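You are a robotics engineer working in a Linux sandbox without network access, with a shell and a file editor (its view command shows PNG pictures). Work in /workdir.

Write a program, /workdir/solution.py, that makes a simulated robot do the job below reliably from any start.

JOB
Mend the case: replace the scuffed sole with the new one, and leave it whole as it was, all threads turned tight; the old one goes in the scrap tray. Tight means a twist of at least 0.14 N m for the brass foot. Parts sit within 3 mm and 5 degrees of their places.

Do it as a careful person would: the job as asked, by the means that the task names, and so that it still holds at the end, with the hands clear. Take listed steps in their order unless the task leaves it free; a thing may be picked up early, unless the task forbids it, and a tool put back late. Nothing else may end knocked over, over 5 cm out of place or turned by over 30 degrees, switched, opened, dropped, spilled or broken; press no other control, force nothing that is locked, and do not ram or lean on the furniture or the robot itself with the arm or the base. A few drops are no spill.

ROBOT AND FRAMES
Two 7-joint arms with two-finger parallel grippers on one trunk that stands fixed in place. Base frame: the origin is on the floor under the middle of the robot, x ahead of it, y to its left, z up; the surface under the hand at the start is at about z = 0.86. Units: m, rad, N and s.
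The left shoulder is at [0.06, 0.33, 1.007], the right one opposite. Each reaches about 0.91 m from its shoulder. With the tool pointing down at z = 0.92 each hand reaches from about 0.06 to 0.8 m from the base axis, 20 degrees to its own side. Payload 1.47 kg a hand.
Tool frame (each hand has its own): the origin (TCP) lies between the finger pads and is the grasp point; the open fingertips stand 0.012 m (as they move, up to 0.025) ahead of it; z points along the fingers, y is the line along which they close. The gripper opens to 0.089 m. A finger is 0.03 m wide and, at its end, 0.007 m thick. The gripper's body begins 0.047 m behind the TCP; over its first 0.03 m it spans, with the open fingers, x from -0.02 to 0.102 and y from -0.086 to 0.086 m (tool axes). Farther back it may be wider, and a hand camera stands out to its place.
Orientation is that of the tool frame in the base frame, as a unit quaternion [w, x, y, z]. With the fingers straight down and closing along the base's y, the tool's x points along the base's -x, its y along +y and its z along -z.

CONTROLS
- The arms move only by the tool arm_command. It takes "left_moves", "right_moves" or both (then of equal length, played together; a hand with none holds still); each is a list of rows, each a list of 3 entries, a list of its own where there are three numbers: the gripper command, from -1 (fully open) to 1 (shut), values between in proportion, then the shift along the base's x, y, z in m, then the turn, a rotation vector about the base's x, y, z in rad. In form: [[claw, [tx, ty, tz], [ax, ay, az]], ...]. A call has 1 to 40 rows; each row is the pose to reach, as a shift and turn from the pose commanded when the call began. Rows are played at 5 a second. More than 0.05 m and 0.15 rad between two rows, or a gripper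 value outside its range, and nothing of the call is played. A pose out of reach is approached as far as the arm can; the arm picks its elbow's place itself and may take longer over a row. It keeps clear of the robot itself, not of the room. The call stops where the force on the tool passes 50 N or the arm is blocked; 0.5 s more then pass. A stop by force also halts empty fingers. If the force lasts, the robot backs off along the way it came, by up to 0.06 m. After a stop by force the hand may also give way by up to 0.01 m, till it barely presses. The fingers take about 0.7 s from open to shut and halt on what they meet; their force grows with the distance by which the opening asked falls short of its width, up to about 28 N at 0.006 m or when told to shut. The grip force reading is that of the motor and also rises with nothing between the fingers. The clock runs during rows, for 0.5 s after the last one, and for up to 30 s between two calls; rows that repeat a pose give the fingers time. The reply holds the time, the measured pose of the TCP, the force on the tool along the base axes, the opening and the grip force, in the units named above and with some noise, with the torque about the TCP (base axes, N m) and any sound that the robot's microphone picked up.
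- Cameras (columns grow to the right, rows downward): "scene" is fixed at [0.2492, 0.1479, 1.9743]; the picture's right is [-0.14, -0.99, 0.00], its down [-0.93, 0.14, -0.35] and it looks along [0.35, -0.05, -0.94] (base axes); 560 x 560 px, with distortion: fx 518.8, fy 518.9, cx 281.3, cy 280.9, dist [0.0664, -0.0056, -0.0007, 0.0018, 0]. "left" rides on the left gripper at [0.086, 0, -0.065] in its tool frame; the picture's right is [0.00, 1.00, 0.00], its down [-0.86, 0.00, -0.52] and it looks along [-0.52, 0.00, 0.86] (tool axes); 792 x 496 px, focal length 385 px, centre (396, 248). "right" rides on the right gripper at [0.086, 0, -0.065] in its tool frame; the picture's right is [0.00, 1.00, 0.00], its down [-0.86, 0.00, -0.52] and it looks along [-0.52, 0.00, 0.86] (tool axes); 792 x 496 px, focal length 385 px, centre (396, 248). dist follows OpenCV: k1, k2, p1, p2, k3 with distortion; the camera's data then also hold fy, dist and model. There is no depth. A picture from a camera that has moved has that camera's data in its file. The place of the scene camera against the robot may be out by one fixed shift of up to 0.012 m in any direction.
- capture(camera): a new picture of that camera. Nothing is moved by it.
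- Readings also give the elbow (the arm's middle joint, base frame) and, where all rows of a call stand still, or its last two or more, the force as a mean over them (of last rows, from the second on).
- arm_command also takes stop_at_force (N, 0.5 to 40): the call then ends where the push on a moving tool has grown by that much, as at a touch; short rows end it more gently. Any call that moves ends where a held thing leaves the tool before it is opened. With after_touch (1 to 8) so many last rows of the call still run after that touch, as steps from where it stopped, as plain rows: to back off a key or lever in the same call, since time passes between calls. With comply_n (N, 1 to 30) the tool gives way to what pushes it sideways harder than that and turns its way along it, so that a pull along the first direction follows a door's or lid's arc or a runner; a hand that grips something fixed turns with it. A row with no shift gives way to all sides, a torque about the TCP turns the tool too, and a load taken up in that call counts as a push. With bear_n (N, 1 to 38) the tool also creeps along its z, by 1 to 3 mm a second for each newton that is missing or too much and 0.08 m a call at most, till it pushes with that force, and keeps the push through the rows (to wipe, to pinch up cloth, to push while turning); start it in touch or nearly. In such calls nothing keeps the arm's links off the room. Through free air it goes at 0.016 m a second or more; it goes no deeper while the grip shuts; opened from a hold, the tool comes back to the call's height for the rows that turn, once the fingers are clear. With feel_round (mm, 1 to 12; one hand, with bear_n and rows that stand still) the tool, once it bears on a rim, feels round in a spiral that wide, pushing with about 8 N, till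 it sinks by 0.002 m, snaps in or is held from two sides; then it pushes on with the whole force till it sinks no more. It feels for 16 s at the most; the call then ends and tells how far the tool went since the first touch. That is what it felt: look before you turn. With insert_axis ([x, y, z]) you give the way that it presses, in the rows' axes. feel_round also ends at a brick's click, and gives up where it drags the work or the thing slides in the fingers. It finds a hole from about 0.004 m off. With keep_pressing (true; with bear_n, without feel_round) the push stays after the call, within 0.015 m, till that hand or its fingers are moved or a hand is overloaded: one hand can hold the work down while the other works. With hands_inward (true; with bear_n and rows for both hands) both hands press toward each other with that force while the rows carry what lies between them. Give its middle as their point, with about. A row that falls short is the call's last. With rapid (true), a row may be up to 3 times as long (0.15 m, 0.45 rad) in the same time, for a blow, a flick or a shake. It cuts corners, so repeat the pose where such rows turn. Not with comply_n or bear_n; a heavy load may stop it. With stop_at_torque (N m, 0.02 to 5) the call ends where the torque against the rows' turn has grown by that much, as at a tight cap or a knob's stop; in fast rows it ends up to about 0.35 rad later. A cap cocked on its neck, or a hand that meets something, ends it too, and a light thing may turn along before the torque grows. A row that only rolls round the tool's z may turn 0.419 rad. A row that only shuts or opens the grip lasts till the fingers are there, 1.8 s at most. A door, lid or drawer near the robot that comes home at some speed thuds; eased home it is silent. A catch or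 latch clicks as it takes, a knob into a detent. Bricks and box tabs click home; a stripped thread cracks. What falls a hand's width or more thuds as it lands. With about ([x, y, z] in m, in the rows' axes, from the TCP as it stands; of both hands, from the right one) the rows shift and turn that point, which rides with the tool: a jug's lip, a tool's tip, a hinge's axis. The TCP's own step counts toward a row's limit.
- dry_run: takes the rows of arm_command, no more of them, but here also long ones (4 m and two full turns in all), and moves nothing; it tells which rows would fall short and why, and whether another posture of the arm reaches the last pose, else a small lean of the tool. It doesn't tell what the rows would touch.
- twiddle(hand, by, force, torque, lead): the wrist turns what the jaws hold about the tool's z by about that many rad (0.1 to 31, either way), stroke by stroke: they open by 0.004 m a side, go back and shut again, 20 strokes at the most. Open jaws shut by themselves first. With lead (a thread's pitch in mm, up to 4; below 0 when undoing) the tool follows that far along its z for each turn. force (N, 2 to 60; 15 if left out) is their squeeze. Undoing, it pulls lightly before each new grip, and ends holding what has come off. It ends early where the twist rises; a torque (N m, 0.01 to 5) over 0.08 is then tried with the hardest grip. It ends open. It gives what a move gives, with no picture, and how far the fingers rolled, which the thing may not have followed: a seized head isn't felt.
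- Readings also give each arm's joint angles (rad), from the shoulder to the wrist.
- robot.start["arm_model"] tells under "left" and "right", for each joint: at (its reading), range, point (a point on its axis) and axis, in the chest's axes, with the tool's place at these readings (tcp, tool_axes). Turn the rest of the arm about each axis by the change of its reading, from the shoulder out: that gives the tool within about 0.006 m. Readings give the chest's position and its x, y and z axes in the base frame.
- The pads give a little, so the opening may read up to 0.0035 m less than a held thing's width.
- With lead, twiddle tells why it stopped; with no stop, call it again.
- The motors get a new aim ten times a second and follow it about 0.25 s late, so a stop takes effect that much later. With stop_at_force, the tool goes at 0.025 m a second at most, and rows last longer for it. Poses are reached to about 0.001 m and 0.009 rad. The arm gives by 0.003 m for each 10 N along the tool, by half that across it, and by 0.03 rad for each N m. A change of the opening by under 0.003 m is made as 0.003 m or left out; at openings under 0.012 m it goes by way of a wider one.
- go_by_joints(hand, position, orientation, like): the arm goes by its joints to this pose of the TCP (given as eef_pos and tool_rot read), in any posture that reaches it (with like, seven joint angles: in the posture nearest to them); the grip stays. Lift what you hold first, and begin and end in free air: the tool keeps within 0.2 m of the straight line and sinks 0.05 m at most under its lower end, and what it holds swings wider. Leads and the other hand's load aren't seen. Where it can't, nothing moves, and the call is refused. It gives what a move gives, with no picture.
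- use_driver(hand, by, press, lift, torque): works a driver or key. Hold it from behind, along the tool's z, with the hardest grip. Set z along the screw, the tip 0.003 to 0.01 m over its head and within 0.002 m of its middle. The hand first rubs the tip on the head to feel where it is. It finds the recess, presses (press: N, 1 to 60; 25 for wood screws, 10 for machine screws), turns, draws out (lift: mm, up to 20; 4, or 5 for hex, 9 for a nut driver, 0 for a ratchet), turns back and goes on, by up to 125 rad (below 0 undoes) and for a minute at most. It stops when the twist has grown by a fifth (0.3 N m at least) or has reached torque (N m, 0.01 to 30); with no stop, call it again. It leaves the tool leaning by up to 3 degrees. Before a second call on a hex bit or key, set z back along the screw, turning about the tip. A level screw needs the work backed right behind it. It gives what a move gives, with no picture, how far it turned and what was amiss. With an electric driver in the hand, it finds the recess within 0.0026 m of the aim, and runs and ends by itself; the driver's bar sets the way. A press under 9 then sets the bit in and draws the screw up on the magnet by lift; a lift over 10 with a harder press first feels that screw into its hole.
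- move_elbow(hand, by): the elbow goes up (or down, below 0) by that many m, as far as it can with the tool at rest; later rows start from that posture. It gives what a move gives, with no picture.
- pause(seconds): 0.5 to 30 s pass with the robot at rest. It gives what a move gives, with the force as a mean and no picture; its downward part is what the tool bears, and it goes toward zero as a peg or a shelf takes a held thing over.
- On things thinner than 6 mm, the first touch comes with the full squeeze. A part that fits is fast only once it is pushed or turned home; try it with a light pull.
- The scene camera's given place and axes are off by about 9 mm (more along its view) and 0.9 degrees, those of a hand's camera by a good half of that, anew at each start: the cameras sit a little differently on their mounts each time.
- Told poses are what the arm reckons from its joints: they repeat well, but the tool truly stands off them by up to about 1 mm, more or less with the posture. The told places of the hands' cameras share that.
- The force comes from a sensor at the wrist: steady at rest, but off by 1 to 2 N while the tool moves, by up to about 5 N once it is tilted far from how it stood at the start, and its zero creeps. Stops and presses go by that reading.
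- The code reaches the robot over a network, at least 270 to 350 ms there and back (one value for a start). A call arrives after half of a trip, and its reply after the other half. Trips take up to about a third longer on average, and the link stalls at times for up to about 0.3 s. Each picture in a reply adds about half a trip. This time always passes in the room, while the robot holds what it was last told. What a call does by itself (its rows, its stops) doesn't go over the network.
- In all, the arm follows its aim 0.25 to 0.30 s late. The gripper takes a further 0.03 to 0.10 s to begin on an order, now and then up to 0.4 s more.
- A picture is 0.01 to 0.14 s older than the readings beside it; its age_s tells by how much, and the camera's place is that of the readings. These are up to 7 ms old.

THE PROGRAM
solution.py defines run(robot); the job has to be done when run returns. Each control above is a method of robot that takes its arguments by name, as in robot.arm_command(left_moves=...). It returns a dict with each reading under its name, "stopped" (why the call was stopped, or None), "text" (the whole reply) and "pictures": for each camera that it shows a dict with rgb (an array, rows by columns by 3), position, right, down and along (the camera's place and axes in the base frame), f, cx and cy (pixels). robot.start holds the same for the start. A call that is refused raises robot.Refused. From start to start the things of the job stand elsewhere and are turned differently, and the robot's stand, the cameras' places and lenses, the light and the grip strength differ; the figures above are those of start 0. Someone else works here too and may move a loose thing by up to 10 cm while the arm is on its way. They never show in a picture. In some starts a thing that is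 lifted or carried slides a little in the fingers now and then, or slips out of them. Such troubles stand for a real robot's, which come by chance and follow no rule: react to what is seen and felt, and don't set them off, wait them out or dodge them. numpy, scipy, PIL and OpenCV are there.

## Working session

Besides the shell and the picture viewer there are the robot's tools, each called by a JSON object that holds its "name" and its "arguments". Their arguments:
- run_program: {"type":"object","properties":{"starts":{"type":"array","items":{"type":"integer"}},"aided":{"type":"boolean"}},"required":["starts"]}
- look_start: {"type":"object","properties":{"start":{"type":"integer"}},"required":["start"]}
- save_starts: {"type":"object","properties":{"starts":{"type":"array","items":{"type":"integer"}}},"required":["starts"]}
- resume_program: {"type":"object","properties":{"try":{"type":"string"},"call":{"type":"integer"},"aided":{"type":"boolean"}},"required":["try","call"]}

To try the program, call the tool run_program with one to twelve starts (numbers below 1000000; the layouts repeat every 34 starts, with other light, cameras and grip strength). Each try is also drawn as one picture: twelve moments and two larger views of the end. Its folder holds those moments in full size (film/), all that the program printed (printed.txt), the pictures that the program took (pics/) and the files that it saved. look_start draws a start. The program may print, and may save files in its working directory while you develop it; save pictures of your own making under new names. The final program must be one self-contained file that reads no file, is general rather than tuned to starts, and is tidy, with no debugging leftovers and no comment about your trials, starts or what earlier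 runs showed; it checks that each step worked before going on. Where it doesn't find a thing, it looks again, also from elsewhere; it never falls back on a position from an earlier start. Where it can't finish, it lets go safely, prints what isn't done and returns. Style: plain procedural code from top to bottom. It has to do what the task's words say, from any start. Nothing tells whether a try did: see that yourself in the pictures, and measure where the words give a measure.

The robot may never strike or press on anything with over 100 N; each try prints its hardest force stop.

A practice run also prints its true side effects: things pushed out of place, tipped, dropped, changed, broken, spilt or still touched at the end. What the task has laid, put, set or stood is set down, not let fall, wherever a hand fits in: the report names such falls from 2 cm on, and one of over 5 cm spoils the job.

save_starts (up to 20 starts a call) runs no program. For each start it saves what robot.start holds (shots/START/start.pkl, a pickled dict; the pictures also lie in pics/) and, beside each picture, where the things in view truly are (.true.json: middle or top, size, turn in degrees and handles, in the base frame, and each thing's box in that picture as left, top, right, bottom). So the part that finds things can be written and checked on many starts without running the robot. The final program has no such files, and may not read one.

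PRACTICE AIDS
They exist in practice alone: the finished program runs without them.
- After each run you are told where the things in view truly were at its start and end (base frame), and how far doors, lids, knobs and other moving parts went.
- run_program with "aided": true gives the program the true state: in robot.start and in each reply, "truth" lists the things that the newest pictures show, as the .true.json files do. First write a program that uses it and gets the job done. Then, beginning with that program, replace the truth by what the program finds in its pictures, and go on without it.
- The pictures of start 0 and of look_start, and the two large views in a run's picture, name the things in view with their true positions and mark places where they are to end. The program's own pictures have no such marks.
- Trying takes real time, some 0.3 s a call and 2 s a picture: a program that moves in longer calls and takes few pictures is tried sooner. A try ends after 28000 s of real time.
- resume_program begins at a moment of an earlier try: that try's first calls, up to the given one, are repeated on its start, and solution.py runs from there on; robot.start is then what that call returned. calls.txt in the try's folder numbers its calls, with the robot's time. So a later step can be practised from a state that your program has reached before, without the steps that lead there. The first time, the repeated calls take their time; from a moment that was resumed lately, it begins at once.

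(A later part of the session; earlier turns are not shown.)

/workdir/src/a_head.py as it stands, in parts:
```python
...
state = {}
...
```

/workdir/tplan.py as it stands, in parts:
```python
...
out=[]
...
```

```bash
cd /workdir && sed -n 1,470p src/d_job.py
```

```text
# ---------------------------------------------------------------- knowing where things are

LOOKOUTS = [("left", (0.24, 0.30, 1.26), np.pi + 0.3), ("right", (0.24, -0.10, 1.26), np.pi),
            ("right", (0.48, -0.12, 1.20), np.pi), ("left", (0.50, 0.36, 1.21), np.pi + 0.3),
            ("right", (0.62, -0.20, 1.25), 0.2), ("left", (0.62, 0.15, 1.25), -0.3), ("left", (0.62, 0.45, 1.25), 0.2)]
REST = {"left": np.array([0.30, 0.48, 1.17]), "right": np.array([0.30, -0.48, 1.17])}


def rest(hand):
    travel(hand, REST[hand], tool_axes(outward(hand, REST[hand])), OPEN)


def survey():
    """Find the case, the new sole and the tray, and map the bare table."""
    wanted = {"case": (RIM_EDGES, SOLE_TOP, is_rim), "new sole": (SOLE, BOARD_TOP, is_loose_sole),
              "tray": (TRAY, TABLE, is_tray)}
    found = {name: (None, 0) for name in wanted}
    views = []
    for hand, place, facing in LOOKOUTS:
        if len(views) >= 4:
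            if all(score > 0.6 for _, score in found.values()):
                break
            rest("left" if hand == "right" else "right")
        fly(hand, np.array(place), tool_axes(facing), OPEN)
        views.append(look(hand))
        if hand == "left" and "wood" not in state:
            state["wood"] = table_colour(views[-1])
        for name, (shape, z, accept) in wanted.items():
            found[name] = max(found[name], locate(views[-1], shape, np.array([0.58, 0.12, z]), 0.55, accept),
                              key=lambda result: result[1])
    for name, (pose, _) in found.items():
        if pose is None:
            raise Stuck(f"the {name} was not found")
        state[name] = pose
    note("survey", [(n, np.round(p[0], 3), round(np.degrees(yaw_of(p))), round(s, 2)) for n, (p, s) in found.items()])
    state["case"] = level(state["case"], CASE_TOP)
    case = box(state["case"], (-0.115, 0.115), (-0.085, 0.085), (-0.1, 0.025))
    state["bare"] = bare_table([hiding(view, [case]) for view in views]) | footprint(state["case"], CASE_HALF + 0.028)
    rest("right")


def find(hand, name, shape, heights, accept):
    """Look closely at a thing, where it was last seen or else further round; returns the picture."""
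    last = state[name]
    elsewhere = [(0.24, 0, 0), (0.24, 0.12, 0), (0.24, -0.12, 0), (0.24, 0, 0.15), (0.24, 0, -0.15)]
    guess = at_height(last[0], heights[0]), last[1]
    for _ in range(10):
        if guess is not None:
            place = guess[0] + UP * 0.125
        elif elsewhere:
            above, x, y = elsewhere.pop(0)
            place = at_height(last[0], heights[0] + above) + [x, y, 0]
        else:
            break
        axes = tool_axes(facing_out(hand, place, yaw_of(guess or last) + np.pi / 2))
        travel(hand, at_height(place, max(place[2], TRAVEL)), axes, OPEN)
        view = look(hand)
        pose, score = None, 0
        for z in heights:
            if score < 0.7:
                pose, score = max((pose, score), locate(view, shape, at_height(place, z), 0.25 if guess is None else 0.13, accept),
                                  key=lambda result: result[1])
        note("find", name, pose and (np.round(pose[0] * 1000, 1), round(np.degrees(yaw_of(pose)), 2)), round(score, 2))
        if pose and guess and apart(pose[0], guess[0]) < 0.03 and abs(wrap(yaw_of(pose) - yaw_of(guess), np.pi)) < 0.3:
            state[name] = pose[0], pose[1] @ about_z(np.pi * (pose[1][:, 0] @ last[1][:, 0] < 0))
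            return view
        guess = pose
    raise Stuck(f"the {name} was not found")


def case_cover():
    """The shape by which the case is known at this stage, its height, and the test for it."""
    return {"rim": (RIM_EDGES, SOLE_TOP, is_rim), "sole": (SOLE_EDGES, CASE_TOP, is_sole),
            "nothing": (PANEL, CASE_TOP, None)}[state["cover"]]


def find_case():
    shape, z, accept = case_cover()
    view = find("left", "case", shape, [z], accept)
    state["case"] = level(fit(view, shape, level(state["case"], z))[0], CASE_TOP)
    note("case", np.round(state["case"][0] * 1000, 1), round(np.degrees(yaw_of(state["case"])), 2))
    return view


def stud(number, z):
    return at_height(state["case"][0] + state["case"][1] @ STUDS[number], z)


def over_case(place):
    return place[2] > CASE_TOP - 0.02


def knobs():
    """The tops of the soles' knobs."""
    soles = [state[name] for name in ("new sole", "old sole") if name in state]
    return [place + 0.026 * axes[:, 2] for place, axes in soles + [state["case"]]]


def is_knob(view, spot):
    sole = locate(view, SOLE, at_height(spot, BOARD_TOP), 0.024, is_sole)[0]
    return sole is not None and apart(sole[0], spot) < 0.019


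def loose_feet(view):
    """Where this picture shows feet that are not accounted for, on the case or round it."""
    post = ((-0.012, 0.012), (-0.012, 0.012), (-0.021, 0.001))
    known = knobs()[-1:] + [foot + UP * 0.018 for foot in state["feet"] + state["no foot"]]
    known += [stud(number, RIM_TOP + 0.018) for number in state["capped"]]
    view = hiding(view, [box((top, np.eye(3)), *post) for top in known])
    high = brass_spots(view, state["wood"], at_height(state["case"][0], RIM_TOP + 0.005), HALF + 0.008, yaw_of(state["case"]))
    view = hiding(view, [box(state["case"], (-0.114, 0.114), (-0.072, 0.072), (-0.1, 0.012))])
    low = brass_spots(view, state["wood"], at_height(view["tool"][0], TABLE + 0.01), (0.28, 0.28))
    low = [at_height(spot, TABLE) for spot in low if 0.12 < apart(spot, SHOULDER["left"]) < 0.8]
    return [at_height(spot, SOLE_TOP) for spot in high] + [spot for spot in low if not is_knob(view, spot)]


def find_foot():
    """Find the first of the loose feet from straight above, where it was last seen or else further round."""
    last = state["feet"].pop(0)
    centre, yaw = state["case"][0], yaw_of(state["case"])
    round_case = [(centre + 0.12 * about_z(yaw + a)[:, 0], yaw + a) for a in np.arange(4) * np.pi / 2]
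    wider = [(np.array([x, y, 0]), 0) for x in (0.36, 0.6) for y in (-0.1, 0.22, 0.54)]
    elsewhere = [spot for spots in (round_case, wider) for spot in sorted(spots, key=lambda spot: apart(spot[0], last))]
    leads, noticed = [last], []
    while leads or elsewhere:
        guess = leads.pop(0) if leads else None
        if guess is None:
            place, facing = elsewhere.pop(0)
        elif distance_to(state["case"], CASE_HALF, guess) < 0.1:
            place, facing = guess, heading(guess - centre)
        else:
            place, facing = guess, outward("left", guess)
        travel("left", at_height(place, TRAVEL + 0.05 * (guess is None)), tool_axes(facing), 0.06)
        for spot in sorted(loose_feet(look("left")), key=lambda other: apart(other, place)):
            note("foot seen", np.round(spot * 1000, 1))
            if guess is not None and apart(spot, guess) < 0.03:
                return spot
            if all(apart(spot, other) > 0.02 for other in noticed):
                leads.append(spot)
                noticed.append(spot)
    raise Stuck("a foot was not found")


def calibrate(hand, sole, lowest):
    """Learn how a hand's camera sits on its mount, from views all round the old sole; tells whether they agree."""
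    views = []
    for above, angle, aside in ((0, 0, 0), (0.03, -0.75, -0.03), (0.03, -2.2, 0.03), (0.095, -2.2, 0),
                                (0.03, 2.2, -0.03), (0.03, 0.75, 0.03)):
        axes = tool_axes(outward(hand, sole[0]) + angle)
        fly(hand, sole[0] + UP * (lowest + above) + aside * axes[:, 1], axes, OPEN)
        views.append(look(hand))
    correction = scuff_correction(views, sole)
    note("correction", correction)
    if correction is not None:
        state["correction"][hand] = correction
    return correction is not None


# ---------------------------------------------------------------- room on the table

def distance_to(pose, half, points):
    """How far points lie outside an upright box, seen from above."""
    local = abs((points - pose[0]) @ level(pose, 0)[1])[..., :2]
    return np.linalg.norm(np.maximum(local - half, 0), axis=-1)


def footprint(pose, half):
    return (distance_to(pose, half, MAP) == 0).astype(np.uint8)


def free_table():
    free = state["bare"].copy()
    taken = [(state["tray"], TRAY_HALF + 0.005)] + state["unfit"]
    taken += [(state[name], HALF + 0.01) for name in ("new sole", "old sole", "rim") if name in state]
    taken += [((foot, np.eye(3)), np.full(2, 0.015)) for foot in state["feet"]]
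    for pose, half in taken:
        free &= 1 - footprint(pose, half)
    return free


def free_spot(half, off_case, near, hands=("left",), reserved=()):
    """The middle of a free rectangle of the table in easy reach, as near to a point as may be."""
    free = free_table() & (distance_to(state["case"], CASE_HALF, MAP) > 0.035)
    for pose, size in reserved:
        free &= 1 - footprint(pose, size)
    cost = np.linalg.norm((MAP - near)[..., :2], axis=-1)
    for hand in hands:
        reach = np.linalg.norm((MAP - SHOULDER[hand])[..., :2], axis=-1)
        cost += 10 * np.maximum(reach - 0.56, 0) + 10 * np.maximum(0.24 - reach, 0)
    cost += 10 * np.maximum(off_case - distance_to(state["case"], CASE_HALF, MAP), 0)
    best = np.full(cost.shape, np.inf)
    for margin, price in ((0.008, 0.3), (0.018, 0.12), (0.03, 0)):
        columns, rows = 2 * np.ceil((np.array(half) + margin) / CELL).astype(int) + 1
        fits = cv2.erode(free, np.ones((rows, columns), np.uint8), borderValue=0) > 0
        best[fits] = cost[fits] + price
    if best.min() > 1.8:
        raise Stuck("there is no room left on the table")
    return MAP[np.unravel_index(best.argmin(), best.shape)]


def plate_spot(name):
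    """Where to lay the rim or a sole, long side across; the old sole passes from hand to hand there."""
    sole = free_spot(HALF[::-1], 0.12, np.array([0.3, -0.05, 0]), ("left", "right")), about_z(np.pi / 2)
    if name != "rim":
        return sole
    return free_spot(HALF[::-1], 0.12, state["case"][0], reserved=[(sole, HALF)]), about_z(np.pi / 2)


def foot_spot(half, off_case=0.155):
    """Where to put a foot; a parked one stays clear of the places for the plates."""
    parking = half < 0.03 and "old sole" not in state
    reserved = [(plate_spot(name), HALF + 0.03) for name in ("old sole", "rim")] if parking else []
    return free_spot((half, half), off_case, state["case"][0], reserved=reserved)


def working_place():
    """Where the case has to stand for all its feet to be in reach of the upright left hand."""
    place, axes = state["case"]
    blocked = MAP[free_table() == 0]
    blocked = blocked[distance_to(state["case"], CASE_HALF, blocked) < 0.25]
    room = min(0.014, distance_to(state["case"], CASE_HALF, blocked).min(initial=1))
    best = np.inf, place
    for direction in np.radians(np.arange(90, 271, 7.5)):
        for way in np.arange(0, 0.2, 0.01):
            trial = place + about_z(direction)[:, 0] * way
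            if distance_to((trial, axes), CASE_HALF, blocked).min(initial=1) < room:
                break
            reach = max(apart(trial + axes @ corner, SHOULDER["left"]) for corner in STUDS)
            cost = way + 0.08 * (way > 0) + 4 * max(reach - 0.615, 0)
            if cost < best[0]:
                best = cost, trial
    return best[1]


ORIGIN = np.zeros(3), np.eye(3)
BODY = np.r_[patch(ORIGIN, np.linspace(-0.02, 0.105, 9), np.linspace(-0.086, 0.086, 11), -0.047),
             box(ORIGIN, np.linspace(-0.042, 0.12, 9), np.linspace(-0.07, 0.07, 8), (-0.08, -0.11, -0.15, -0.2))]
FINGERS = np.r_[box(ORIGIN, (-0.015, 0, 0.015), (-0.029, -0.02, 0.02, 0.029), (0.022, 0.01)),
                box(ORIGIN, (-0.015, 0, 0.015), (-0.04, -0.02, 0.02, 0.04), (0, -0.02))]
FACINGS = np.arange(16) * np.pi / 8


def obstacles():
    """Upright boxes that stand in a hand's way: pose, half sizes and top."""
    def frame(pose, outer, inner, top):
        middle, width = (outer + inner) / 2, (outer - inner) / 2
        return [((pose[0] + pose[1][:, k] * middle[k] * side, pose[1]), np.where(np.arange(2) == k, width, outer), top)
                for k in (0, 1) for side in (-1, 1)]

    posts = [(top, 0.011) for top in knobs() + [foot + UP * 0.016 for foot in state["feet"]]]
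    posts += [(stud(n, RIM_TOP + 0.016), 0.011) if n in state["capped"] else (stud(n, STUD_TOP), 0.003) for n in range(4)]
    return ([(state["case"], CASE_HALF + 0.002, CASE_TOP - 0.005)] + frame(state["case"], HALF, WINDOW, RIM_TOP)
            + frame(state["tray"], TRAY_HALF, TRAY_HALF - 0.006, TABLE + 0.03)
            + [((top, np.eye(3)), half, top[2]) for top, half in posts])


def room(pose, points):
    """How near these points of a hand come to anything in the way; below 0 they are inside it."""
    points = pose[0] + points @ pose[1].T
    return min(np.c_[abs((points - at[0]) @ level(at, 0)[1])[:, :2] - half, points[:, 2] - top].max(1).min()
               for at, half, top in obstacles())


def awkwardness(hand, pose, fingers=False):
    """How badly a pose suits the arm, and how near it brings the hand to other things."""
    twist = abs(wrap(facing_and_lean(pose[1])[0] - outward(hand, pose[0])))
    reach = apart(pose[0], SHOULDER[hand])
    wrist = np.linalg.norm(pose[0] - WRIST_BACK * pose[1][:, 2] - SHOULDER[hand])
    return (100 * max(0.025 - room(pose, BODY), 0) + (300 * max(0.01 - room(pose, FINGERS), 0) if fingers else 0)
            + 0.3 * twist + 5 * max(twist - 2.4, 0) + 3 * reach + 20 * max(0.2 - reach, 0)
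            + 20 * max(0.3 - wrist, 0) + 60 * max(wrist - WRIST_REACH, 0))


def handiest(hand, poses, fingers=False):
    return min(poses, key=lambda pose: awkwardness(hand, pose, fingers))


# ---------------------------------------------------------------- picking up and putting down

def backed_off(pose, by):
    return pose[0] - by * pose[1][:, 2], pose[1]


def grasp(hand, pose, ease=0.002):
    """From just behind a pose, go along the fingers till their tips touch, ease off and shut."""
    ahead = pose[1][:, 2]
    move(hand, *backed_off(pose, min(tool(hand)[0][2] - pose[0][2], 0.035) / -ahead[2]), step=0.01)
    if lower(hand, pose[0][2] - 0.003, beyond=0.012, way=ahead) > 0.017:
        shift(hand, -0.03 * ahead)
        return False
    shift(hand, UP * ease)
    set_gap(hand, SHUT)
    return holds(hand)


def let_go(hand):
    set_gap(hand, 0.036)
    shift(hand, -0.04 * tool(hand)[1][:, 2])


def lift(hand, height=0.035):
    """Lift what is held, stopping if it catches; tells whether it came along."""
    for _ in range(3):
        start = tool(hand)[0][2]
        reply = shift(hand, UP * height, step=0.003, stop_at_force=9)
        height -= tool(hand)[0][2] - start
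        if not holds(hand) or not reply["stopped"] or height < 0.002:
            break
    return holds(hand) and height < 0.005


def pick_plate(hand, name, shape, accept, grips, gap):
    """Pick up the rim or a sole by the handiest of its grips, after a last look from close by."""
    for _ in range(3):
        grip = handiest(hand, grips(state[name]))
        travel(hand, grip[0] + UP * 0.05, grip[1], gap)
        view = look(hand)
        pose, on_edge, _ = max((fit(view, shape, state[name], LOOSE, (*wide, 16, 12, 8, 6, 4, 3, 2, 2))
                                for wide in ((), (30, 22), (50, 40, 30, 22))), key=lambda result: result[1])
        note("close", name, np.round(pose[0] * 1000, 1), round(np.degrees(yaw_of(pose)), 2), round(on_edge, 2))
        if on_edge < 0.5 or not accept(view, pose):
            return False
        state[name] = pose
        closer = min(grips(pose), key=lambda other: np.linalg.norm(other[0] - grip[0]) + abs(other[1] - grip[1]).sum())
        if apart(closer[0], grip[0]) < 0.015:
            break
    if grasp(hand, closer) and abs(reading(hand, "finger_gap") - GRIP_WIDTH) < 0.004:
        state["grip"] = compose(inverse(tool(hand)), pose)
        if lift(hand):
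            return True
    if holds(hand):
        lower(hand, closer[0][2])
    let_go(hand)
    return False


def knob_grips(hand, pose, goal=None):
    """Grips on a sole's knob: upright and square to the sole, or leaning outward for a far place."""
    knob = pose[0] + pose[1][:, 2] * 0.0205
    far = pose if goal is None else goal
    leaning = within_reach(hand, far[0] + UP * 0.075, tool_axes(outward(hand, far[0])))
    lean = np.linalg.norm(facing_and_lean(leaning)[1])
    if lean < 0.01:
        return [(knob + UP * 0.013, tool_axes(yaw_of(pose) + side * np.pi / 2)) for side in (-1, 1)]
    ways = [0] if goal is None else [0, np.pi]
    choices = [about_z(yaw_of(pose) - yaw_of(far) + way) @ leaning for way in ways]
    return [(knob + UP * 0.012 * np.sin(lean) - 0.013 * axes[:, 2], axes) for axes in choices]


def pick_sole(hand, name, goal=None):
    shape = SOLE_EDGES if over_case(state[name][0]) else SOLE
    return pick_plate(hand, name, shape, is_sole, lambda pose: knob_grips(hand, pose, goal), 0.042)


def rim_grips(pose):
    """Grips on a long bar, a little toward the camera's end, so that the corner holes stay in sight."""
    return [compose(pose, (np.array([0.018 * end, BAR * side, 0.027]), tool_axes((1 - end) * np.pi / 2)))
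            for end in (-1, 1) for side in (-1, 1)]


def pick_rim():
    return pick_plate("left", "rim", RIM_EDGES, is_rim, rim_grips, 0.036)


def in_hand(view, shape):
    """Measure anew how the held plate sits in the fingers; returns its pose, or None if it is unclear."""
    expected = compose(view["tool"], state["grip"])
    best = None, 0
    for angle in (0, 0.1, -0.1, 0.25, -0.25):
        for tilt in (0, 0.1, -0.1):
            if best[1] < 0.8:
                pivot = view["tool"][0] + 0.015 * view["tool"][1][:, 2]
                change = turn(view["tool"][1] @ [0, tilt, angle])
                start = pivot + change @ (expected[0] - pivot), change @ expected[1]
                pose, on_edge, _ = fit(view, shape, start, IN_HAND, (30, 22, 16, 10, 6, 4, 3, 2, 2))
                best = max(best, (pose, on_edge), key=lambda result: result[1])
    change = compose(inverse(expected), best[0] or expected)
    note("in hand", np.round(change[0] * 1000, 2), np.round(np.degrees(Rotation.from_matrix(change[1]).as_rotvec()), 2), round(best[1], 2))
    if best[1] < 0.55:
        return None
    state["grip"] = compose(inverse(view["tool"]), best[0])
    return best[0]


def hand_for(hand, pose, ways=(0, np.pi)):
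    """The hand's pose that brings the held plate to this one, in the handiest of these ways round."""
    return handiest(hand, [compose((pose[0], pose[1] @ about_z(way)), inverse(state["grip"])) for way in ways])


def carry_plate(hand, name, place, axes):
    """Carry the held plate, and keep track of where it is if it slips."""
    held = travel(hand, place, axes)
    state[name] = compose(tool(hand), state["grip"])
    return held


def put_down(hand, name, shape, goal):
    """Carry the held plate to a level pose and let go of it there, if it touches at the right height."""
    place, axes = hand_for(hand, goal)
    if not carry_plate(hand, name, place + UP * 0.06, axes):
        return False
    in_hand(look(hand), shape)
    place, axes = hand_for(hand, goal)
    move(hand, place + UP * 0.045, axes)
    if not holds(hand):
        return False
    if lower(hand, place[2], beyond=0.014) > 0.012:
        shift(hand, UP * 0.04)
        return False
    state[name] = level(compose(tool(hand), state["grip"]), goal[0][2])
    placed = holds(hand)
    let_go(hand)
    return placed


def lay_aside(hand, name, shape):
    """Put the held plate on a free part of the table."""
    for _ in range(3):
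        state.pop(name, None)
        spot = plate_spot(name)
        if put_down(hand, name, shape, spot):
            return True
        if not holds(hand):
            return False
        state["unfit"].append((spot, HALF))
    raise Stuck(f"the {name} could not be put down")


def fit_over_studs(name, shape, pieces, seat, ways):
    """Thread the held plate over the four studs, down to its seat, and let go of it."""
    cover, z, _ = case_cover()
    place, axes = hand_for("left", level(state["case"], STUD_TOP + 0.06), ways)
    if not carry_plate("left", name, place - 0.015 * axes[:, 0], axes):
        return
    view = look("left")
    held = in_hand(view, shape)
    if held is None:
        return
    view = hiding(view, [box(held, *piece) for piece in pieces])
    pose, on_edge, in_sight = fit(view, cover, level(state["case"], z), (0.002, 0.002, 1e-5, 1e-4, 1e-4, 0.02), (6, 4, 3, 2, 2))
    note("case under", np.round((pose[0] - state["case"][0]) * 1000, 2), round(np.degrees(yaw_of(pose) - yaw_of(state["case"])), 2), round(on_edge, 2), round(in_sight, 2))
    if on_edge < 0.45 or apart(pose[0], state["case"][0]) > 0.003:
        return
    for x, y in ((0, 0), (0.8, 0), (-0.8, 0), (0, 0.8), (0, -0.8), (1, 1), (-1, -1), (1, -1), (-1, 1)):
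        goal = compose(level(state["case"], STUD_TOP + 0.003), (np.array([x, y, 0]) / 1000, np.eye(3)))
        place, axes = hand_for("left", goal, ways)
        move("left", place + UP * 0.004, axes, step=0.02)
        if not holds("left") or in_hand(look("left"), shape) is None:
            return
        place, axes = hand_for("left", goal, ways)
        move("left", place, axes)
        short = lower("left", place[2] - (STUD_TOP + 0.003 - seat), force=7, beyond=0.003)
        note("short", short)
        state[name] = compose(tool("left"), state["grip"])
        if short < 0.003:
            return let_go("left")
        shift("left", UP * (place[2] - tool("left")[0][2]), step=0.005)


# ---------------------------------------------------------------- loose feet

FOOT_GRIP = 0.0275
FOOT_LENGTH = 0.016


def foot_grip(place, facing, lean=0.0, ahead=0.0):
    """The pose whose fingertips stand round a foot; lean raises the camera's side, and the foot lies ahead to that side."""
    axes = tool_axes(facing, -lean * about_z(facing)[:, 1])
    height = FOOT_GRIP + 0.025 * (np.cos(lean) - 1) + 0.015 * abs(np.sin(lean))
    return at_height(place - axes @ [ahead, 0, 0.019], place[2] + height), axes
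```

```bash
cd /workdir && sed -n 470,870p src/d_job.py; cat tplan.py t7.py crop.py ev.sh show.sh data.py; ls runs
```

```text
    return at_height(place - axes @ [ahead, 0, 0.019], place[2] + height), axes


def missed(place):
    """Let go after a grip that failed; a place where that goes on happening holds no foot."""
    let_go("left")
    state["feet"].insert(0, place)
    state["missed"].append(place)
    if sum(apart(place, other) < 0.008 for other in state["missed"]) >= 3:
        state["no foot"].append(place)


def set_foot_down(pose):
    """Lower the held foot from over a pose till it touches, and let go; tells whether it came down there."""
    if holds("left") and lower("left", pose[0][2], beyond=0.016) > 0.012 and holds("left"):
        shift("left", UP * 0.04)
        state["unfit"].append(((pose[0], np.eye(3)), np.full(2, 0.03)))
        return False
    placed = holds("left")
    place, axes = tool("left")
    state["feet"].insert(0, at_height(place + 0.019 * axes[:, 2], TABLE))
    let_go("left")
    return placed


def move_foot(half):
    """Put the held foot on a free part of the table, with this much room round it."""
    for _ in range(3):
        spot = foot_spot(half)
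        axes = tool("left")[1]
        lean = np.arcsin(axes[2, 0])
        place, axes = handiest("left", [foot_grip(spot, a, lean) for a in FACINGS])
        travel("left", place + UP * 0.04, axes)
        placed = set_foot_down((place, axes))
        if not holds("left"):
            return placed
    raise Stuck("a foot could not be put down")


def fetch_foot(place):
    """Bring a foot out of a cramped place to an open one."""
    grips = [foot_grip(place, a, lean, ahead) for a in FACINGS for lean in (0, -0.2, -0.38) for ahead in (0, -0.007)]
    grips = [(at, within_reach("left", at, axes) if axes[2, 0] > -0.1 else axes) for at, axes in grips]
    grip = handiest("left", grips, fingers=True)
    note("fetch", np.round(np.degrees(facing_and_lean(grip[1])[0])), np.round(grip[1][2, 0], 2), round(room(grip, BODY), 3), round(room(grip, FINGERS), 3))
    travel("left", *backed_off(grip, max(0.04, SOLE_TOP - grip[0][2])), 0.04)
    if grasp("left", grip, ease=0.001):
        shift("left", -0.04 * grip[1][:, 2], step=0.005, stop_at_force=9)
        move_foot(0.05)
    else:
        missed(place)


def square_up():
    """Grip the foot crosswise again and again, till it is centred and held across its round side.

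    Returns its width the other way, which tells whether it stands or lies, or None."""
    widths = [reading("left", "finger_gap")]
    for count in range(6):
        askew = min(abs(widths[-1] - GRIP_WIDTH), abs(widths[-1] - FOOT_LENGTH)) > 0.002
        set_gap("left", 0.038)
        roll("left", (np.pi / 4 if askew else np.pi / 2) * (-1 if wrist_roll("left") > 0 else 1))
        set_gap("left", SHUT)
        widths.append(reading("left", "finger_gap"))
        note("widths", widths)
        if not holds("left"):
            break
        if count and not askew and abs(widths[-1] - GRIP_WIDTH) < 0.002:
            return widths[-2]
    return None


def tip_foot():
    """Give the held foot a quarter turn, end over end, at an open place of the table."""
    spot = foot_spot(0.05, 0.2)
    facing = min(FACINGS, key=lambda a: sum(awkwardness("left", foot_grip(spot, a, lean)) for lean in (-0.35, 0.96)))
    place, axes = foot_grip(spot, facing + np.pi * (np.cos(yaw_of(tool("left")) - facing) < 0))
    shift("left", UP * 0.03)
    if apart(place, tool("left")[0]) > 0.03:
        travel("left", place + UP * 0.03, axes)
    else:
        move("left", place + UP * 0.03, axes)
    if not set_foot_down((place, axes)):
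        return
    grip = foot_grip(state["feet"].pop(0), facing, -0.35, -0.003)
    fly("left", *backed_off(grip, 0.04), 0.045)
    if grasp("left", grip, ease=0.001):
        shift("left", UP * 0.02)
        grip = foot_grip(spot, facing, 0.96)
        move("left", grip[0] + UP * 0.02, grip[1])
    set_foot_down(grip)


def pick_foot():
    """Pick up the first of the loose feet, upright and centred in the fingers, however it lies."""
    for _ in range(12):
        place = find_foot()
        grips = [foot_grip(place, a) for a in FACINGS]
        if over_case(place) or apart(place, SHOULDER["left"]) > 0.62 or min(room(grip, np.r_[BODY, FINGERS]) for grip in grips) < 0.005:
            fetch_foot(place)
            continue
        grip = handiest("left", grips)
        travel("left", *backed_off(grip, 0.045), 0.044)
        view = look("left")
        spot = min(loose_feet(view), key=lambda other: apart(other, place), default=place)
        (found, _), on_edge, _ = fit(view, FOOT, (spot, np.eye(3)), (0.003, 0.003, 1e-5, 1e-4, 1e-4, 1e-4))
        note("foot", np.round(found * 1000, 1), np.round((found - spot) * 1000, 1), round(on_edge, 2))
        upside_down = bore_shows(view, found)
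        width = square_up() if apart(spot, place) < 0.015 and grasp("left", (found + UP * FOOT_GRIP, grip[1])) else None
        if width is None:
            missed(spot)
        elif tool("left")[0][2] > TABLE + FOOT_GRIP + 0.0015:
            move_foot(0.05)
        elif upside_down or width < GRIP_WIDTH - 0.003:
            tip_foot()
        elif lift("left", 0.02):
            return
        else:
            set_foot_down(grip)
    raise Stuck("a foot could not be picked up")


def park_foot():
    """Stand the held foot on the table, last in the row of loose feet; find it again if it slips."""
    for _ in range(6):
        if move_foot(0.02):
            state["feet"].append(state["feet"].pop(0))
            return
        pick_foot()
    raise Stuck("a foot could not be put down")


# ---------------------------------------------------------------- the threads

FOOT_GAP = 0.033
ROLL_LIMIT = 2.75


def stroke(way):
    """Wind back with open fingers, grip the foot, and turn it till the wrist's end or a rise of the twist.

    Returns how far it was turned, and whether the twist stopped it."""
    if abs(way * ROLL_LIMIT + wrist_roll("left")) > 0.3:
        set_gap("left", FOOT_GAP)
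        roll("left", -way * ROLL_LIMIT - wrist_roll("left"))
    set_gap("left", SHUT)
    start = yaw_of(tool("left"))
    angle = way * ROLL_LIMIT - wrist_roll("left")
    reply = roll("left", angle, PITCH * angle / (2 * np.pi), stop_at_torque=0.12)
    return (way * (yaw_of(tool("left")) - start) + 0.2) % (2 * np.pi) - 0.2, reply["stopped"]


def twiddle(by, force, torque):
    set_gap("left", FOOT_GAP)
    return call("twiddle", hand="left", by=by, force=force, torque=torque, lead=1000 * PITCH * np.sign(by))


def stud_by_rim(view, number):
    """Where the rim's edges put this stud, or None if that is not where it was last seen."""
    pose, on_edge, in_sight = fit(view, RIM_EDGES, level(state["case"], SOLE_TOP), (0.001, 0.001, 1e-5, 1e-4, 1e-4, 0.01), (8, 6, 4, 3, 2))
    place = at_height(pose[0] + pose[1] @ STUDS[number], CASE_TOP)
    note("over stud", np.round((place - stud(number, 0))[:2] * 1000, 2), round(on_edge, 2), round(in_sight, 2))
    return place if on_edge > 0.45 and apart(place, stud(number, 0)) < 0.004 else None


def unscrew(number):
    """Turn a foot off its stud and lift it clear; tells whether it is off, in the hand or not."""
    place = stud(number, RIM_TOP + FOOT_GRIP)
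    axes = tool_axes(outward("left", place))
    travel("left", place + UP * 0.03, axes, FOOT_GAP)
    if stud_by_rim(look("left"), number) is None:
        return False
    move("left", place + UP * 0.019, axes)
    if lower("left", place[2], beyond=0.001) > 0.005:
        shift("left", UP * 0.03)
        return False
    unloaded = reading("left", "ft_force")[2]
    set_gap("left", SHUT)
    turned, stopped = 0.0, True
    for _ in range(12):
        if not holds("left"):
            return True
        if stopped:
            twiddle(-1.0, 45, 0.35)
            turned += 0.8
        angle, stopped = stroke(1)
        turned += angle
        note("turned", turned)
        if turned > 21 and not stopped:
            for pulls in range(1, 4):
                shift("left", UP * 0.001)
                if unloaded - reading("left", "ft_force")[2] > 3:
                    break
            else:
                if lift("left", 0.025) or not holds("left"):
                    return True
                break
            shift("left", -UP * 0.001 * pulls)
    let_go("left")
    return False


def start_foot(number):
    """Set the held foot on a stud, down to where its thread begins."""
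    hover = stud(number, STUD_TOP + FOOT_GRIP + 0.021)
    sightings = []
    for angle in (-np.pi / 2, np.pi / 2):
        axes = tool_axes(outward("left", hover) + angle)
        if sightings:
            move("left", hover, axes)
        if not (holds("left") if sightings else travel("left", hover, axes)):
            return False
        view = look("left")
        view = hiding(view, [box(view["tool"], (-0.012, 0.012), (-0.012, 0.012), (0.009, 0.028))])
        place = stud_by_rim(view, number)
        if place is None:
            return False
        sightings.append(stud_near(view, place))
    centre = np.mean(sightings, axis=0)
    thread = STUD_TOP - 0.0056 + FOOT_GRIP
    for radius, angle in [(0, 0)] + [(0.001, a * np.pi / 2) for a in (0, 2, 1, 3)] + [(0.002, a * np.pi / 3) for a in range(6)]:
        move("left", at_height(centre, thread + 0.008) + radius * about_z(angle)[:, 0], axes, step=0.01)
        short = lower("left", thread, force=6, beyond=0.003)
        note("short", short, np.round((tool("left")[0] - centre)[:2] * 1000, 2))
        if short < 0.0022 or not holds("left"):
            return holds("left")
        shift("left", UP * 0.004)
    return False


def tighten():
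    """Run the foot under the hand down its thread and turn it tight; tells whether that worked."""
    turned = 0.0
    for _ in range(8):
        angle, stopped = stroke(-1)
        turned += angle
        note("turned", turned)
        if not holds("left") or stopped and turned > 12:
            break
    tight = holds("left") and turned > 12 and any("rose to the torque" in str(twiddle(6, 30, 0.2)["stopped"]) for _ in range(3))
    let_go("left")
    return tight


# ---------------------------------------------------------------- the steps of the job

def slide_case(goal=None):
    """Draw the case over the table by its knob, to a place or else to where it can be worked on."""
    for _ in range(5):
        find_case()
        way = at_height((working_place() if goal is None else goal) - state["case"][0], 0)
        if np.linalg.norm(way) < 0.02:
            return
        place, axes = handiest("left", knob_grips("left", state["case"]))
        travel("left", place + UP * 0.04, axes, 0.045)
        if grasp("left", (place, axes)):
            shift("left", way, step=0.006, stop_at_force=15)
            state["case"] = state["case"][0] + at_height(tool("left")[0] - place, 0), state["case"][1]
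        let_go("left")
    raise Stuck("the case did not slide")


def calibrate_left():
    for _ in range(3):
        slide_case()
        if calibrate("left", state["case"], 0.06):
            return
    raise Stuck("the hand camera's views of the case do not agree")


def take_foot_off(number):
    for _ in range(5):
        slide_case()
        if unscrew(number):
            state["capped"].discard(number)
            return park_foot()
    raise Stuck("a foot did not come off")


def take_rim_off():
    find_case()
    state["rim"] = level(state["case"], SOLE_TOP)
    for _ in range(6):
        if pick_rim() and lay_aside("left", "rim", RIM):
            state["cover"] = "sole"
            return
        find("left", "rim", RIM_EDGES, [SOLE_TOP, STUD_TOP, TABLE], is_rim)
    raise Stuck("the rim did not come off")


def take_old_sole_off():
    find_case()
    state["old sole"] = state["case"]
    for _ in range(6):
        if pick_sole("left", "old sole") and lay_aside("left", "old sole", SOLE):
            state["cover"] = "nothing"
            return
        find("left", "old sole", SOLE_EDGES, [CASE_TOP, STUD_TOP, TABLE], is_sole)
    raise Stuck("the old sole did not come off")


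def scrap_old_sole():
    rest("left")
    find("right", "old sole", SOLE, [TABLE], is_sole)
    calibrate("right", level(state["old sole"], TABLE), 0.095)
    for _ in range(7):
        find("right", "tray", TRAY, [TABLE], is_tray)
        find("right", "old sole", SOLE, [TABLE], is_sole)
        corners = patch(state["old sole"], (-0.099, 0.099), (-0.057, 0.057), 0)
        if distance_to(state["tray"], TRAY_HALF - 0.003, corners).max() == 0:
            rest("right")
            return
        goal = level(state["tray"], TRAY_FLOOR)
        if pick_sole("right", "old sole", goal) and not put_down("right", "old sole", SOLE, goal) and holds("right"):
            lay_aside("right", "old sole", SOLE)
    raise Stuck("the old sole is not in the tray")


def seated(name, seat):
    """Whether a plate was last seen lying flat at its seat, square on the case."""
    corners = patch(state[name], (-0.1, 0.1), (-0.06, 0.06), 0)
    note("seated", np.round((corners[:, 2] - seat) * 1000, 1), np.round(distance_to(state["case"], np.array([0.1, 0.06]), corners) * 1000, 1))
    return abs(corners[:, 2] - seat).max() < 0.006 and distance_to(state["case"], np.array([0.1, 0.06]), corners).max() < 0.006


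def put_new_sole_on():
    for _ in range(10):
        find("left", "new sole", SOLE_EDGES if over_case(state["new sole"][0]) else SOLE, [BOARD_TOP, CASE_TOP, STUD_TOP], is_sole)
        if seated("new sole", CASE_TOP):
            state["case"], state["cover"] = level(state.pop("new sole"), CASE_TOP, state["case"]), "sole"
            return
        if not over_case(state["new sole"][0]):
            find_case()
        if pick_sole("left", "new sole") and state["grip"][1][2, 2] < -0.97 and abs(state["grip"][1][0, 0]) < 0.3:
            fit_over_studs("new sole", SOLE, [((-0.105, 0.105), (-0.062, 0.062), (0, 0.005))], CASE_TOP, (0, np.pi))
        if holds("left"):
            lay_aside("left", "new sole", SOLE)
    raise Stuck("the new sole did not go on")


def put_rim_on():
    bars = [((-0.105, 0.105), (0.036 * side, 0.062 * side), (0, 0.007)) for side in (-1, 1)]
    bars += [((0.086 * side, 0.105 * side), (-0.062, 0.062), (0, 0.007)) for side in (-1, 1)]
    for attempt in range(10):
        find("left", "rim", RIM_EDGES if over_case(state["rim"][0]) else RIM, [TABLE, SOLE_TOP, STUD_TOP], is_rim)
        if seated("rim", SOLE_TOP):
            state["case"], state["cover"] = level(state.pop("rim"), CASE_TOP, state["case"]), "rim"
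            return
        if not over_case(state["rim"][0]):
            slide_case()
        if pick_rim():
            fit_over_studs("rim", RIM, bars, SOLE_TOP, (0,) if attempt < 3 else (0, np.pi))
        if holds("left"):
            lay_aside("left", "rim", RIM)
    raise Stuck("the rim did not go on")


def screw_foot_on(number):
    for _ in range(6):
        slide_case()
        pick_foot()
        if not start_foot(number):
            shift("left", UP * 0.02)
            move_foot(0.02)
        elif tighten():
            state["capped"].add(number)
            return
        else:
            take_foot_off(number)
    raise Stuck("a foot did not go on")


def run(robot):
    state.clear()
    state.update({"robot": robot, "reading": robot.start, "gap": {"left": OPEN, "right": OPEN}, "cover": "rim",
                  "capped": {0, 1, 2, 3}, "feet": [], "missed": [], "no foot": [], "unfit": [],
                  "correction": {"left": np.zeros(6), "right": np.zeros(6)}})
    state["aim"] = {hand: tool(hand) for hand in SHOULDER}
    try:
        survey()
        find_case()
        home = state["case"][0]
        calibrate_left()
        for number in range(4):
            take_foot_off(number)
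        take_rim_off()
        take_old_sole_off()
        scrap_old_sole()
        put_new_sole_on()
        put_rim_on()
        for number in range(4):
            screw_foot_on(number)
        slide_case(home)
        print("Done")
    except Stuck as trouble:
        print("Not done:", trouble)
    rest("left")
from tsee import *
import sys,time
out=[]
for d in (sys.argv[1:] or sorted(glob.glob('runs/00[789]*'))):
    ps=[load(d,n) for n in (1,2,3,4)] if d<'runs/009' else [load2(d,n) for n in looks(d,'survey')]
    for p in ps: p['fix']=np.zeros(6)
    vs=[V(p) for p in ps]; it=iter(vs)
    state.clear(); state.update(feet=[],unfit=[])
    import tsee; tsee.look=lambda h:next(it); tsee.fly=tsee.rest=tsee.note=lambda *a:None
    try: survey()
    except StopIteration: print(d,'needs more'); continue
    c0=state['case']; w=working_place(); state['case']=(w,c0[1]); t=time.time()
    reach=max(apart(stud(n,0),SHOULDER['left']) for n in range(4))
    im=np.zeros(MAP.shape)
    for v in vs[::-1]:
        i,s=from_above(v,MAP); im[s]=i[s]
    free=free_table(); im[free==0]=im[free==0]*0.5+[0,0,110]
    def mark(pose,half,col): m=footprint(pose,half); im[cv2.morphologyEx(m,cv2.MORPH_GRADIENT,np.ones((2,2)))>0]=col
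    mark(c0,CASE_HALF,(255,255,255)); mark(state['case'],CASE_HALF,(0,255,0))
    try:
        for i in range(4): state['feet'].append(foot_spot()); mark((state['feet'][-1],np.eye(3)),np.full(2,.011),(255,0,0))
        state['rim']=plate_spot('rim'); mark(state['rim'],HALF,(0,0,0)); s=plate_spot('old sole'); mark(s,HALF,(255,0,255))
    except Stuck as e: print(e)
    print(d[5:],'slide',np.round((w-c0[0])[:2],3),'reach %.3f'%reach,'sole %.2f %.2f'%tuple(apart(s[0],SHOULDER[h]) for h in SHOULDER),'rim %.2f'%apart(state['rim'][0],SHOULDER['left']),'feet',np.round([apart(f,SHOULDER['left']) for f in state['feet']],2),'%.1f'%(time.time()-t))
    out.append(cv2.resize(np.ascontiguousarray(im.transpose(1,0,2)[::-1,::-1]).astype(np.uint8),None,fx=1.4,fy=1.4))
sheet(out,'pics/a.png',4)
from tsee import *
import sys,time
import tsee
from multiprocessing import Pool
def job(d):
  out=[];ok=0
  tsee.note=lambda *a:None
  for n in looks(d):
    p=load2(d,n)
    if p['hand']!='left' or 'calib' in p['who'] or p.get('case') is None or not any(w in p['who'] for w in('find<','find_foot','look<pick_foot')): continue
    v=V(p); TT=[x for x in p['truth'] if x['name']=='brass foot']; T=[np.array(x['centre']) for x in TT]
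    state.update(case=p['case'],wood=p['wood'],feet=[],capped=set()); state['no foot']=[]
    L=loose_feet(v)
    hits=[min([apart(s,c) for c in T] or [1]) for s in L]; ok+=sum(h<.012 for h in hits)
    vv=hiding(v,[box(state["case"], (-0.114, 0.114), (-0.072, 0.072), (-0.1, 0.012))])
    def sees(c):
        u=project(v,c+np.array([[.011,0,0],[-.011,0,0],[0,.011,0],[0,-.011,0]])).astype(int); m=(v if c[2]>.95 else vv)['clear']
        return all(5<a<786 and 5<b<490 and m[b,a] for a,b in u) and apart(c,v['tool'][0])<0.2
    miss=[(*np.round(c*1000).astype(int).tolist(),x.get('tilt')) for c,x in zip(T,TT) if sees(c) and min([apart(s,c) for s in L] or [1])>0.012]
    false=[tuple(np.round(s*1000).astype(int).tolist()) for s,h in zip(L,hits) if h>0.012 and min([apart(s,f) for f in p['state']['feet']] or [1])>0.012]
    if miss or false: out.append(' '.join(map(str,(d[-2:],n,p['who'][5:20],'miss',*miss,'false',*false))))
  return out+['%s ok %d'%(d,ok)]
for o in Pool(6).map(job,sys.argv[1:]): print('\n'.join(o[-7:]))
from tsee import *
import sys
ims=[]
for a in sys.argv[1:]:
    d,n,x,y,*z=a.split(','); p=load2('runs/'+d,int(n)); v=V(p); c=np.array([int(x)/1000,int(y)/1000,int(z[0])/1000 if z else .87])
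    g=plane_grid(c,(.045,.045),.0005); im,seen=from_above(v,g); r=(im+4)/p['wood']; im=np.clip(im,0,255).astype(np.uint8).copy()
    m=seen&(r[...,2]<0.66*r[...,1])&(r[...,1]>0.68*r[...,0]); im2=im//3; im2[m]=255
    cv2.putText(im,a[9:],(2,12),0,0.4,(255,255,255),1); ims.append(np.vstack([im,im2]))
    print(a,[(np.round(np.array(x['centre'])*1000).tolist(),x.get('tilt')) for x in p['truth'] if x['name']=='brass foot' and apart(x['centre'],c)<.05],np.round(p['wood']))
sheet(ims,'pics/a.png',6)
# events after the last DROP (or last n lines)
L=runs/$1/log.txt; a=$(grep -n "${3:-DROP}" $L | tail -1 | cut -d: -f1); tail -n +${a:-1} $L | grep "^<<\|DROP\|foot seen\|bore\|widths\|  fetch\|foot \[\|left the tool\|leant\|out of reach\|look" | sed 's/array//g; s/foot \([0-9]* [-0-9]* [0-9]*\)/F \1/g; s/; scu.*//; s/look left look<//; s/<pick_foot.*//' | sh show.sh 140 | awk '/^#[0-9]* find_foot/{printf "%s ",$1; next} /^#[0-9]* pick_foot/{printf "%s ",$1; next} {sub(/^ +/,""); print}' | head -${2:-30}
sed 's/ \[[-0-9. e+]*\[[-0-9. e+]*\][-0-9. ]*\]//; s/ gf=[0-9]*//; s/stopped in row [0-9]* (left hand)//; s/t=[0-9.]* //; s/ T=\[[^]]*\]//; s/; the commanded pose is now the measured one//; s/the force on the tool changed.*/TOUCH/; s/case [0-9].*rim [0-9 /-]*;//' | cut -c1-${1:-190}
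import pickle,glob,numpy as np,cv2,os
from scipy.spatial.transform import Rotation as Rot
import cal
def getfix(d):
    f=d+'/fix2.pk'
    if not os.path.exists(f):
        pics=[pickle.load(open(x,'rb')) for x in sorted(glob.glob(d+'/*cal_left.pkl'))]
        t=pics[0]['truth']; F=np.array([x['centre'] for x in t if x['name']=='brass foot']); c=F.mean(0)
        e=(F[1]-F[0]+F[3]-F[2]); a=np.arctan2(e[1],e[0])
        fix,_=cal.calibrate(pics,c,a,verbose=False); pickle.dump(fix,open(f,'wb'))
    return pickle.load(open(f,'rb'))
def load(d,n):
    f=glob.glob('%s/%02d_*.pkl'%(d,n))[0]; p=pickle.load(open(f,'rb'))
    p['hand']='left' if 'left' in f else 'right'
    p['fix']=getfix(d) if p['hand']=='left' else np.zeros(6); p['name']=f
    return p
D=sorted(glob.glob('runs/008*'))
def truth(p,name):
    t=[x for x in p['truth'] if x['name']==name and 'centre' in x]
    return [(np.array(x['centre']),np.radians(x['yaw'])) for x in t]
def sheet(ims,out,cols=3):
    ims=list(ims)
    while len(ims)%cols: ims.append(ims[0]*0)
    cv2.imwrite(out,np.vstack([np.hstack(ims[i:i+cols]) for i in range(0,len(ims),cols)])[:,:,::-1])
import json
def load2(d,n):
    m=pickle.load(open('%s/v%03d.pk'%(d,n),'rb')); k=sorted(int(os.path.basename(f)[1:-3]) for f in glob.glob(d+'/v*.pk')).index(n); b=sorted(f for f in glob.glob(d+'/pics/*.png') if '/000_' not in f)[k][:-4]
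    p=json.load(open(b+'.json')); p['rgb']=cv2.imread(b+'.png')[:,:,::-1].copy(); p.update(m); p['name']=b
    return p
def looks(d,who=''):
    o=[]
    for f in sorted(glob.glob(d+'/v*.pk')):
        if who in pickle.load(open(f,'rb'))['who']: o.append(int(os.path.basename(f)[1:-3]))
    return o
004_start0
005_start0
006_start0
007_start13
007_start32
007_start4
008_start14
008_start22
008_start30
008_start4
008_start7
008_start9
009_start0
009_start32
010_start22
010_start32
010_start9
011_start9
012_start0
012_start1
012_start10
012_start11
012_start12
012_start15
012_start2
012_start22
012_start3
012_start5
012_start6
012_start8
013_start13
013_start14
013_start16
013_start17
013_start18
013_start19
013_start20
013_start21
013_start4
013_start7
```

```bash
cd /workdir && cat tsee.py | head -20; sed -i 's/foot_spot())/foot_spot(0.02))/' tplan.py; sed -i "s/state.clear(); state.update(feet=\[\],unfit=\[\])/state.clear(); state.update(feet=[],unfit=[]); s=None/" tplan.py; python - <<'E'
import re
s=open('tplan.py').read()
s=s.replace("    except Stuck as e: print(e)\n","    except Stuck as e:\n        print(d,e,len(state['feet'])); out.append(cv2.resize(np.ascontiguousarray(im.transpose(1,0,2)[::-1,::-1]).astype(np.uint8),None,fx=1.4,fy=1.4)); continue\n")
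open('tplan.py','w').write(s)
E
python tplan.py runs/013_start17 runs/013_start4 runs/013_start7 runs/013_start16; head -c 1500 runs/013_start17/log.txt; tail -5 runs/013_start17/log.txt | cut -c1-250
```

```text
from data import *
exec(open('src/a_head.py').read()+open('src/b_see.py').read()+open('src/c_move.py').read()+open('src/d_job.py').read())
def note(*a): print(*a)
def V(p): return make_view(p,p['fix'],p['tool'],p['gap'])
def draw(v,shape,pose,txt='',crop=None,sc=1):
    im=np.clip(v['rgb'],0,255).astype(np.uint8); 
    m=cv2.morphologyEx(v['clear'],cv2.MORPH_GRADIENT,np.ones((2,2))); im[m>0]=(255,0,255)
    im=cv2.resize(im,None,fx=sc,fy=sc)
    if pose is not None:
        pts,n,off,found,ins=edges_near(v,shape,pose,3)
        for q,o,f,s in zip(project(v,pts),off,found,ins):
            if s: cv2.circle(im,tuple(int(round((x+.5)*sc-.5)) for x in q),1,(0,255,0) if f and abs(o)<1.3 else (255,0,0),-1)
    cv2.putText(im,txt,(4,16),0,0.55,(255,255,0),1); return im
if __name__=='__main__':
    import time
    out=[]
    for d in D:
        row=[]
        for n,shape,z,name in ((10,RIM,SOLE_TOP,'guard rim'),(26,RIM,SOLE_TOP,'guard rim'),(35,SOLE,CASE_TOP,'scuffed sole'),(41,PANEL,CASE_TOP,'scuffed sole'),(42,PANEL,CASE_TOP,'scuffed sole'),(43,SOLE,BOARD_TOP,'new sole'),(49,SOLE,BOARD_TOP,'new sole'),(40,SOLE,TABLE,'scuffed sole'),(34,RIM,TABLE,'guard rim')):
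            p=load(d,n); v=V(p); c,a=truth(p if n not in(41,42) else load(d,35),name)[0]
runs/013_start17 there is no room left on the table 0
013_start4 slide [0. 0.] reach 0.639 sole 0.46 0.38 rim 0.36 feet [0.35 0.37 0.28 0.31] 0.3
013_start7 slide [0. 0.] reach 0.570 sole 0.51 0.34 rim 0.30 feet [0.26 0.29 0.32 0.37] 0.3
013_start16 slide [-0.052  0.03 ] reach 0.614 sole 0.46 0.36 rim 0.29 feet [0.29 0.3  0.24 0.34] 0.3
#1 t=1.5 l 3r [-1.00 [-83.8  79.1  42.8] 0.0 0.0 17.1] -> p=[ 239.6  300.  1260. ] f=-162.98 l=0.11 F=[0.1, -0.3, -0.3] T=[0.04, 0.01, 0.0] gap=0.0888 gf=0 j=0.8,-0.8,-0.2,1.7,-0.2,2.1,-2.3  
#2 look left look<survey<run
#3 t=5.7 r 3r [-1.00 [-133.9   15.4   56.3] 0.0 0.0 -0.0] -> p=[ 240.1 -100.2 1260. ] f=180.00 l=0.00 F=[0.0, -0.1, 0.0] T=[0.01, 0.02, -0.01] gap=0.0888 gf=0 j=1.0,-0.4,-0.1,1.6,-0.0,2.0,-2.2  
#4 look right look<survey<run
#5 t=10.2 r 5r [-1.00 [240. -20. -60.] 0.0 0.0 -0.0] -> p=[ 480.4 -120.3 1200.1] f=180.00 l=0.00 F=[0.2, -0.2, 0.4] T=[0.02, 0.03, 0.0] gap=0.0888 gf=0 j=0.8,0.1,-0.4,1.3,0.0,1.8,-2.7  
#6 look right look<survey<run
#7 t=14.7 l 5r [-1.00 [260.1  60.  -50. ] -0.0 0.0 0.0] -> p=[ 499.8  360.8 1210. ] f=-163.09 l=0.11 F=[0.0, 0.0, -0.1] T=[0.02, 0.0, 0.0] gap=0.0888 gf=0 j=0.9,-0.0,-1.0,1.3,-0.0,1.8,-2.9  
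#8 look left look<survey<run
#9 t=20.5 l 12r [-1.00 [-200.   119.8  -40. ] 0.0 0.0 -165.1] -> p=[ 299.6  479.9 1170. ] f=32.05 l=0.26 F=[0.1, -0.1, -0.2] T=[0.01, 0.01, 0.0] gap=0.0888 gf=0 j=0.1,-0.6,-0.4,2.0,-0.2,1.8,0.3  
#10 t=23.7 r 12r [-1.00 [139.9 -79.9  50. ] 30.1 3.9 -166.0] -> p=[ 620.4 -200.1 1250.4] f=11.43 l=20.68 F=[0.1, 0.0, 0.4] T=[-0.01, 0.03, 0.0] gap=0.0888 gf=0 j=0.8,0.2,-0.7,1.1,0.2,1.5,-0.1  
#11 look right look<survey<run
#12 t=28.7 r 7r [-1.00 [-320.1 -280.   -80.1] 3.2 20.9 -43.0] -> p=[ 299.6 -479.2 1169.2] f=-31.94 l=0.00 F=[0.0, 0.2, 0.1] T=[-0.03, -0.02, 0.0] gap=0.0888 gf=0 j=0.5,-0.8,-0.5,2.0,-0.4,1.9,0.5  
#73 t=146.9 l 10r [1.00 [ 0.  0. 25.] 0.0 0.0 0.0]{'_force': 9} -> p=[ 457.   175.2 1030.4] f=135.23 l=0.32 F=[0.3, 0.0, -0.7] T=[0.0, 0.05, 0.0] gap=0.0212 gf=28 j=0.1,-0.2,0.2,2.0,0.0,1.3,2.7  
<< unscrew True case 546 151 920 -43/0; new 647 533 882 -105/0; rim 549 154 968 -43/0; foot 457 175 1012 -178/1; foot 577 64 980 -43/0; foot 521 245 980 -43/0; foot 641 134 980 -43/0; scu 549 154 974 -43/0; tray 662 -177 875 -116/0
>> park_foot
#74 t=148.8 l 2r [-1.00 [-0.1  0.1 19.8] 0.0 -0.0 0.0] -> p=[ 456.7  175.  1050. ] f=135.23 l=0.26 F=[0.1, -0.3, -0.3] T=[0.04, 0.02, -0.01] gap=0.0888 gf=0 j=0.1,-0.2,0.2,2.0,0.0,1.3,2.7  
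#75 t=151.1 l 7r [-1.00 [-156.9  304.8  120. ] -0.3 0.2 -103.2] -> p=[ 300.1  480.1 1169.6] f=32.16 l=0.26 F=[0.1, -0.1, -0.5] T=[0.02, 0.0, 0.0] gap=0.0888 gf=0 j=0.3,-0.7,-0.5,2.0,-0.3,1.8,0.4  
```

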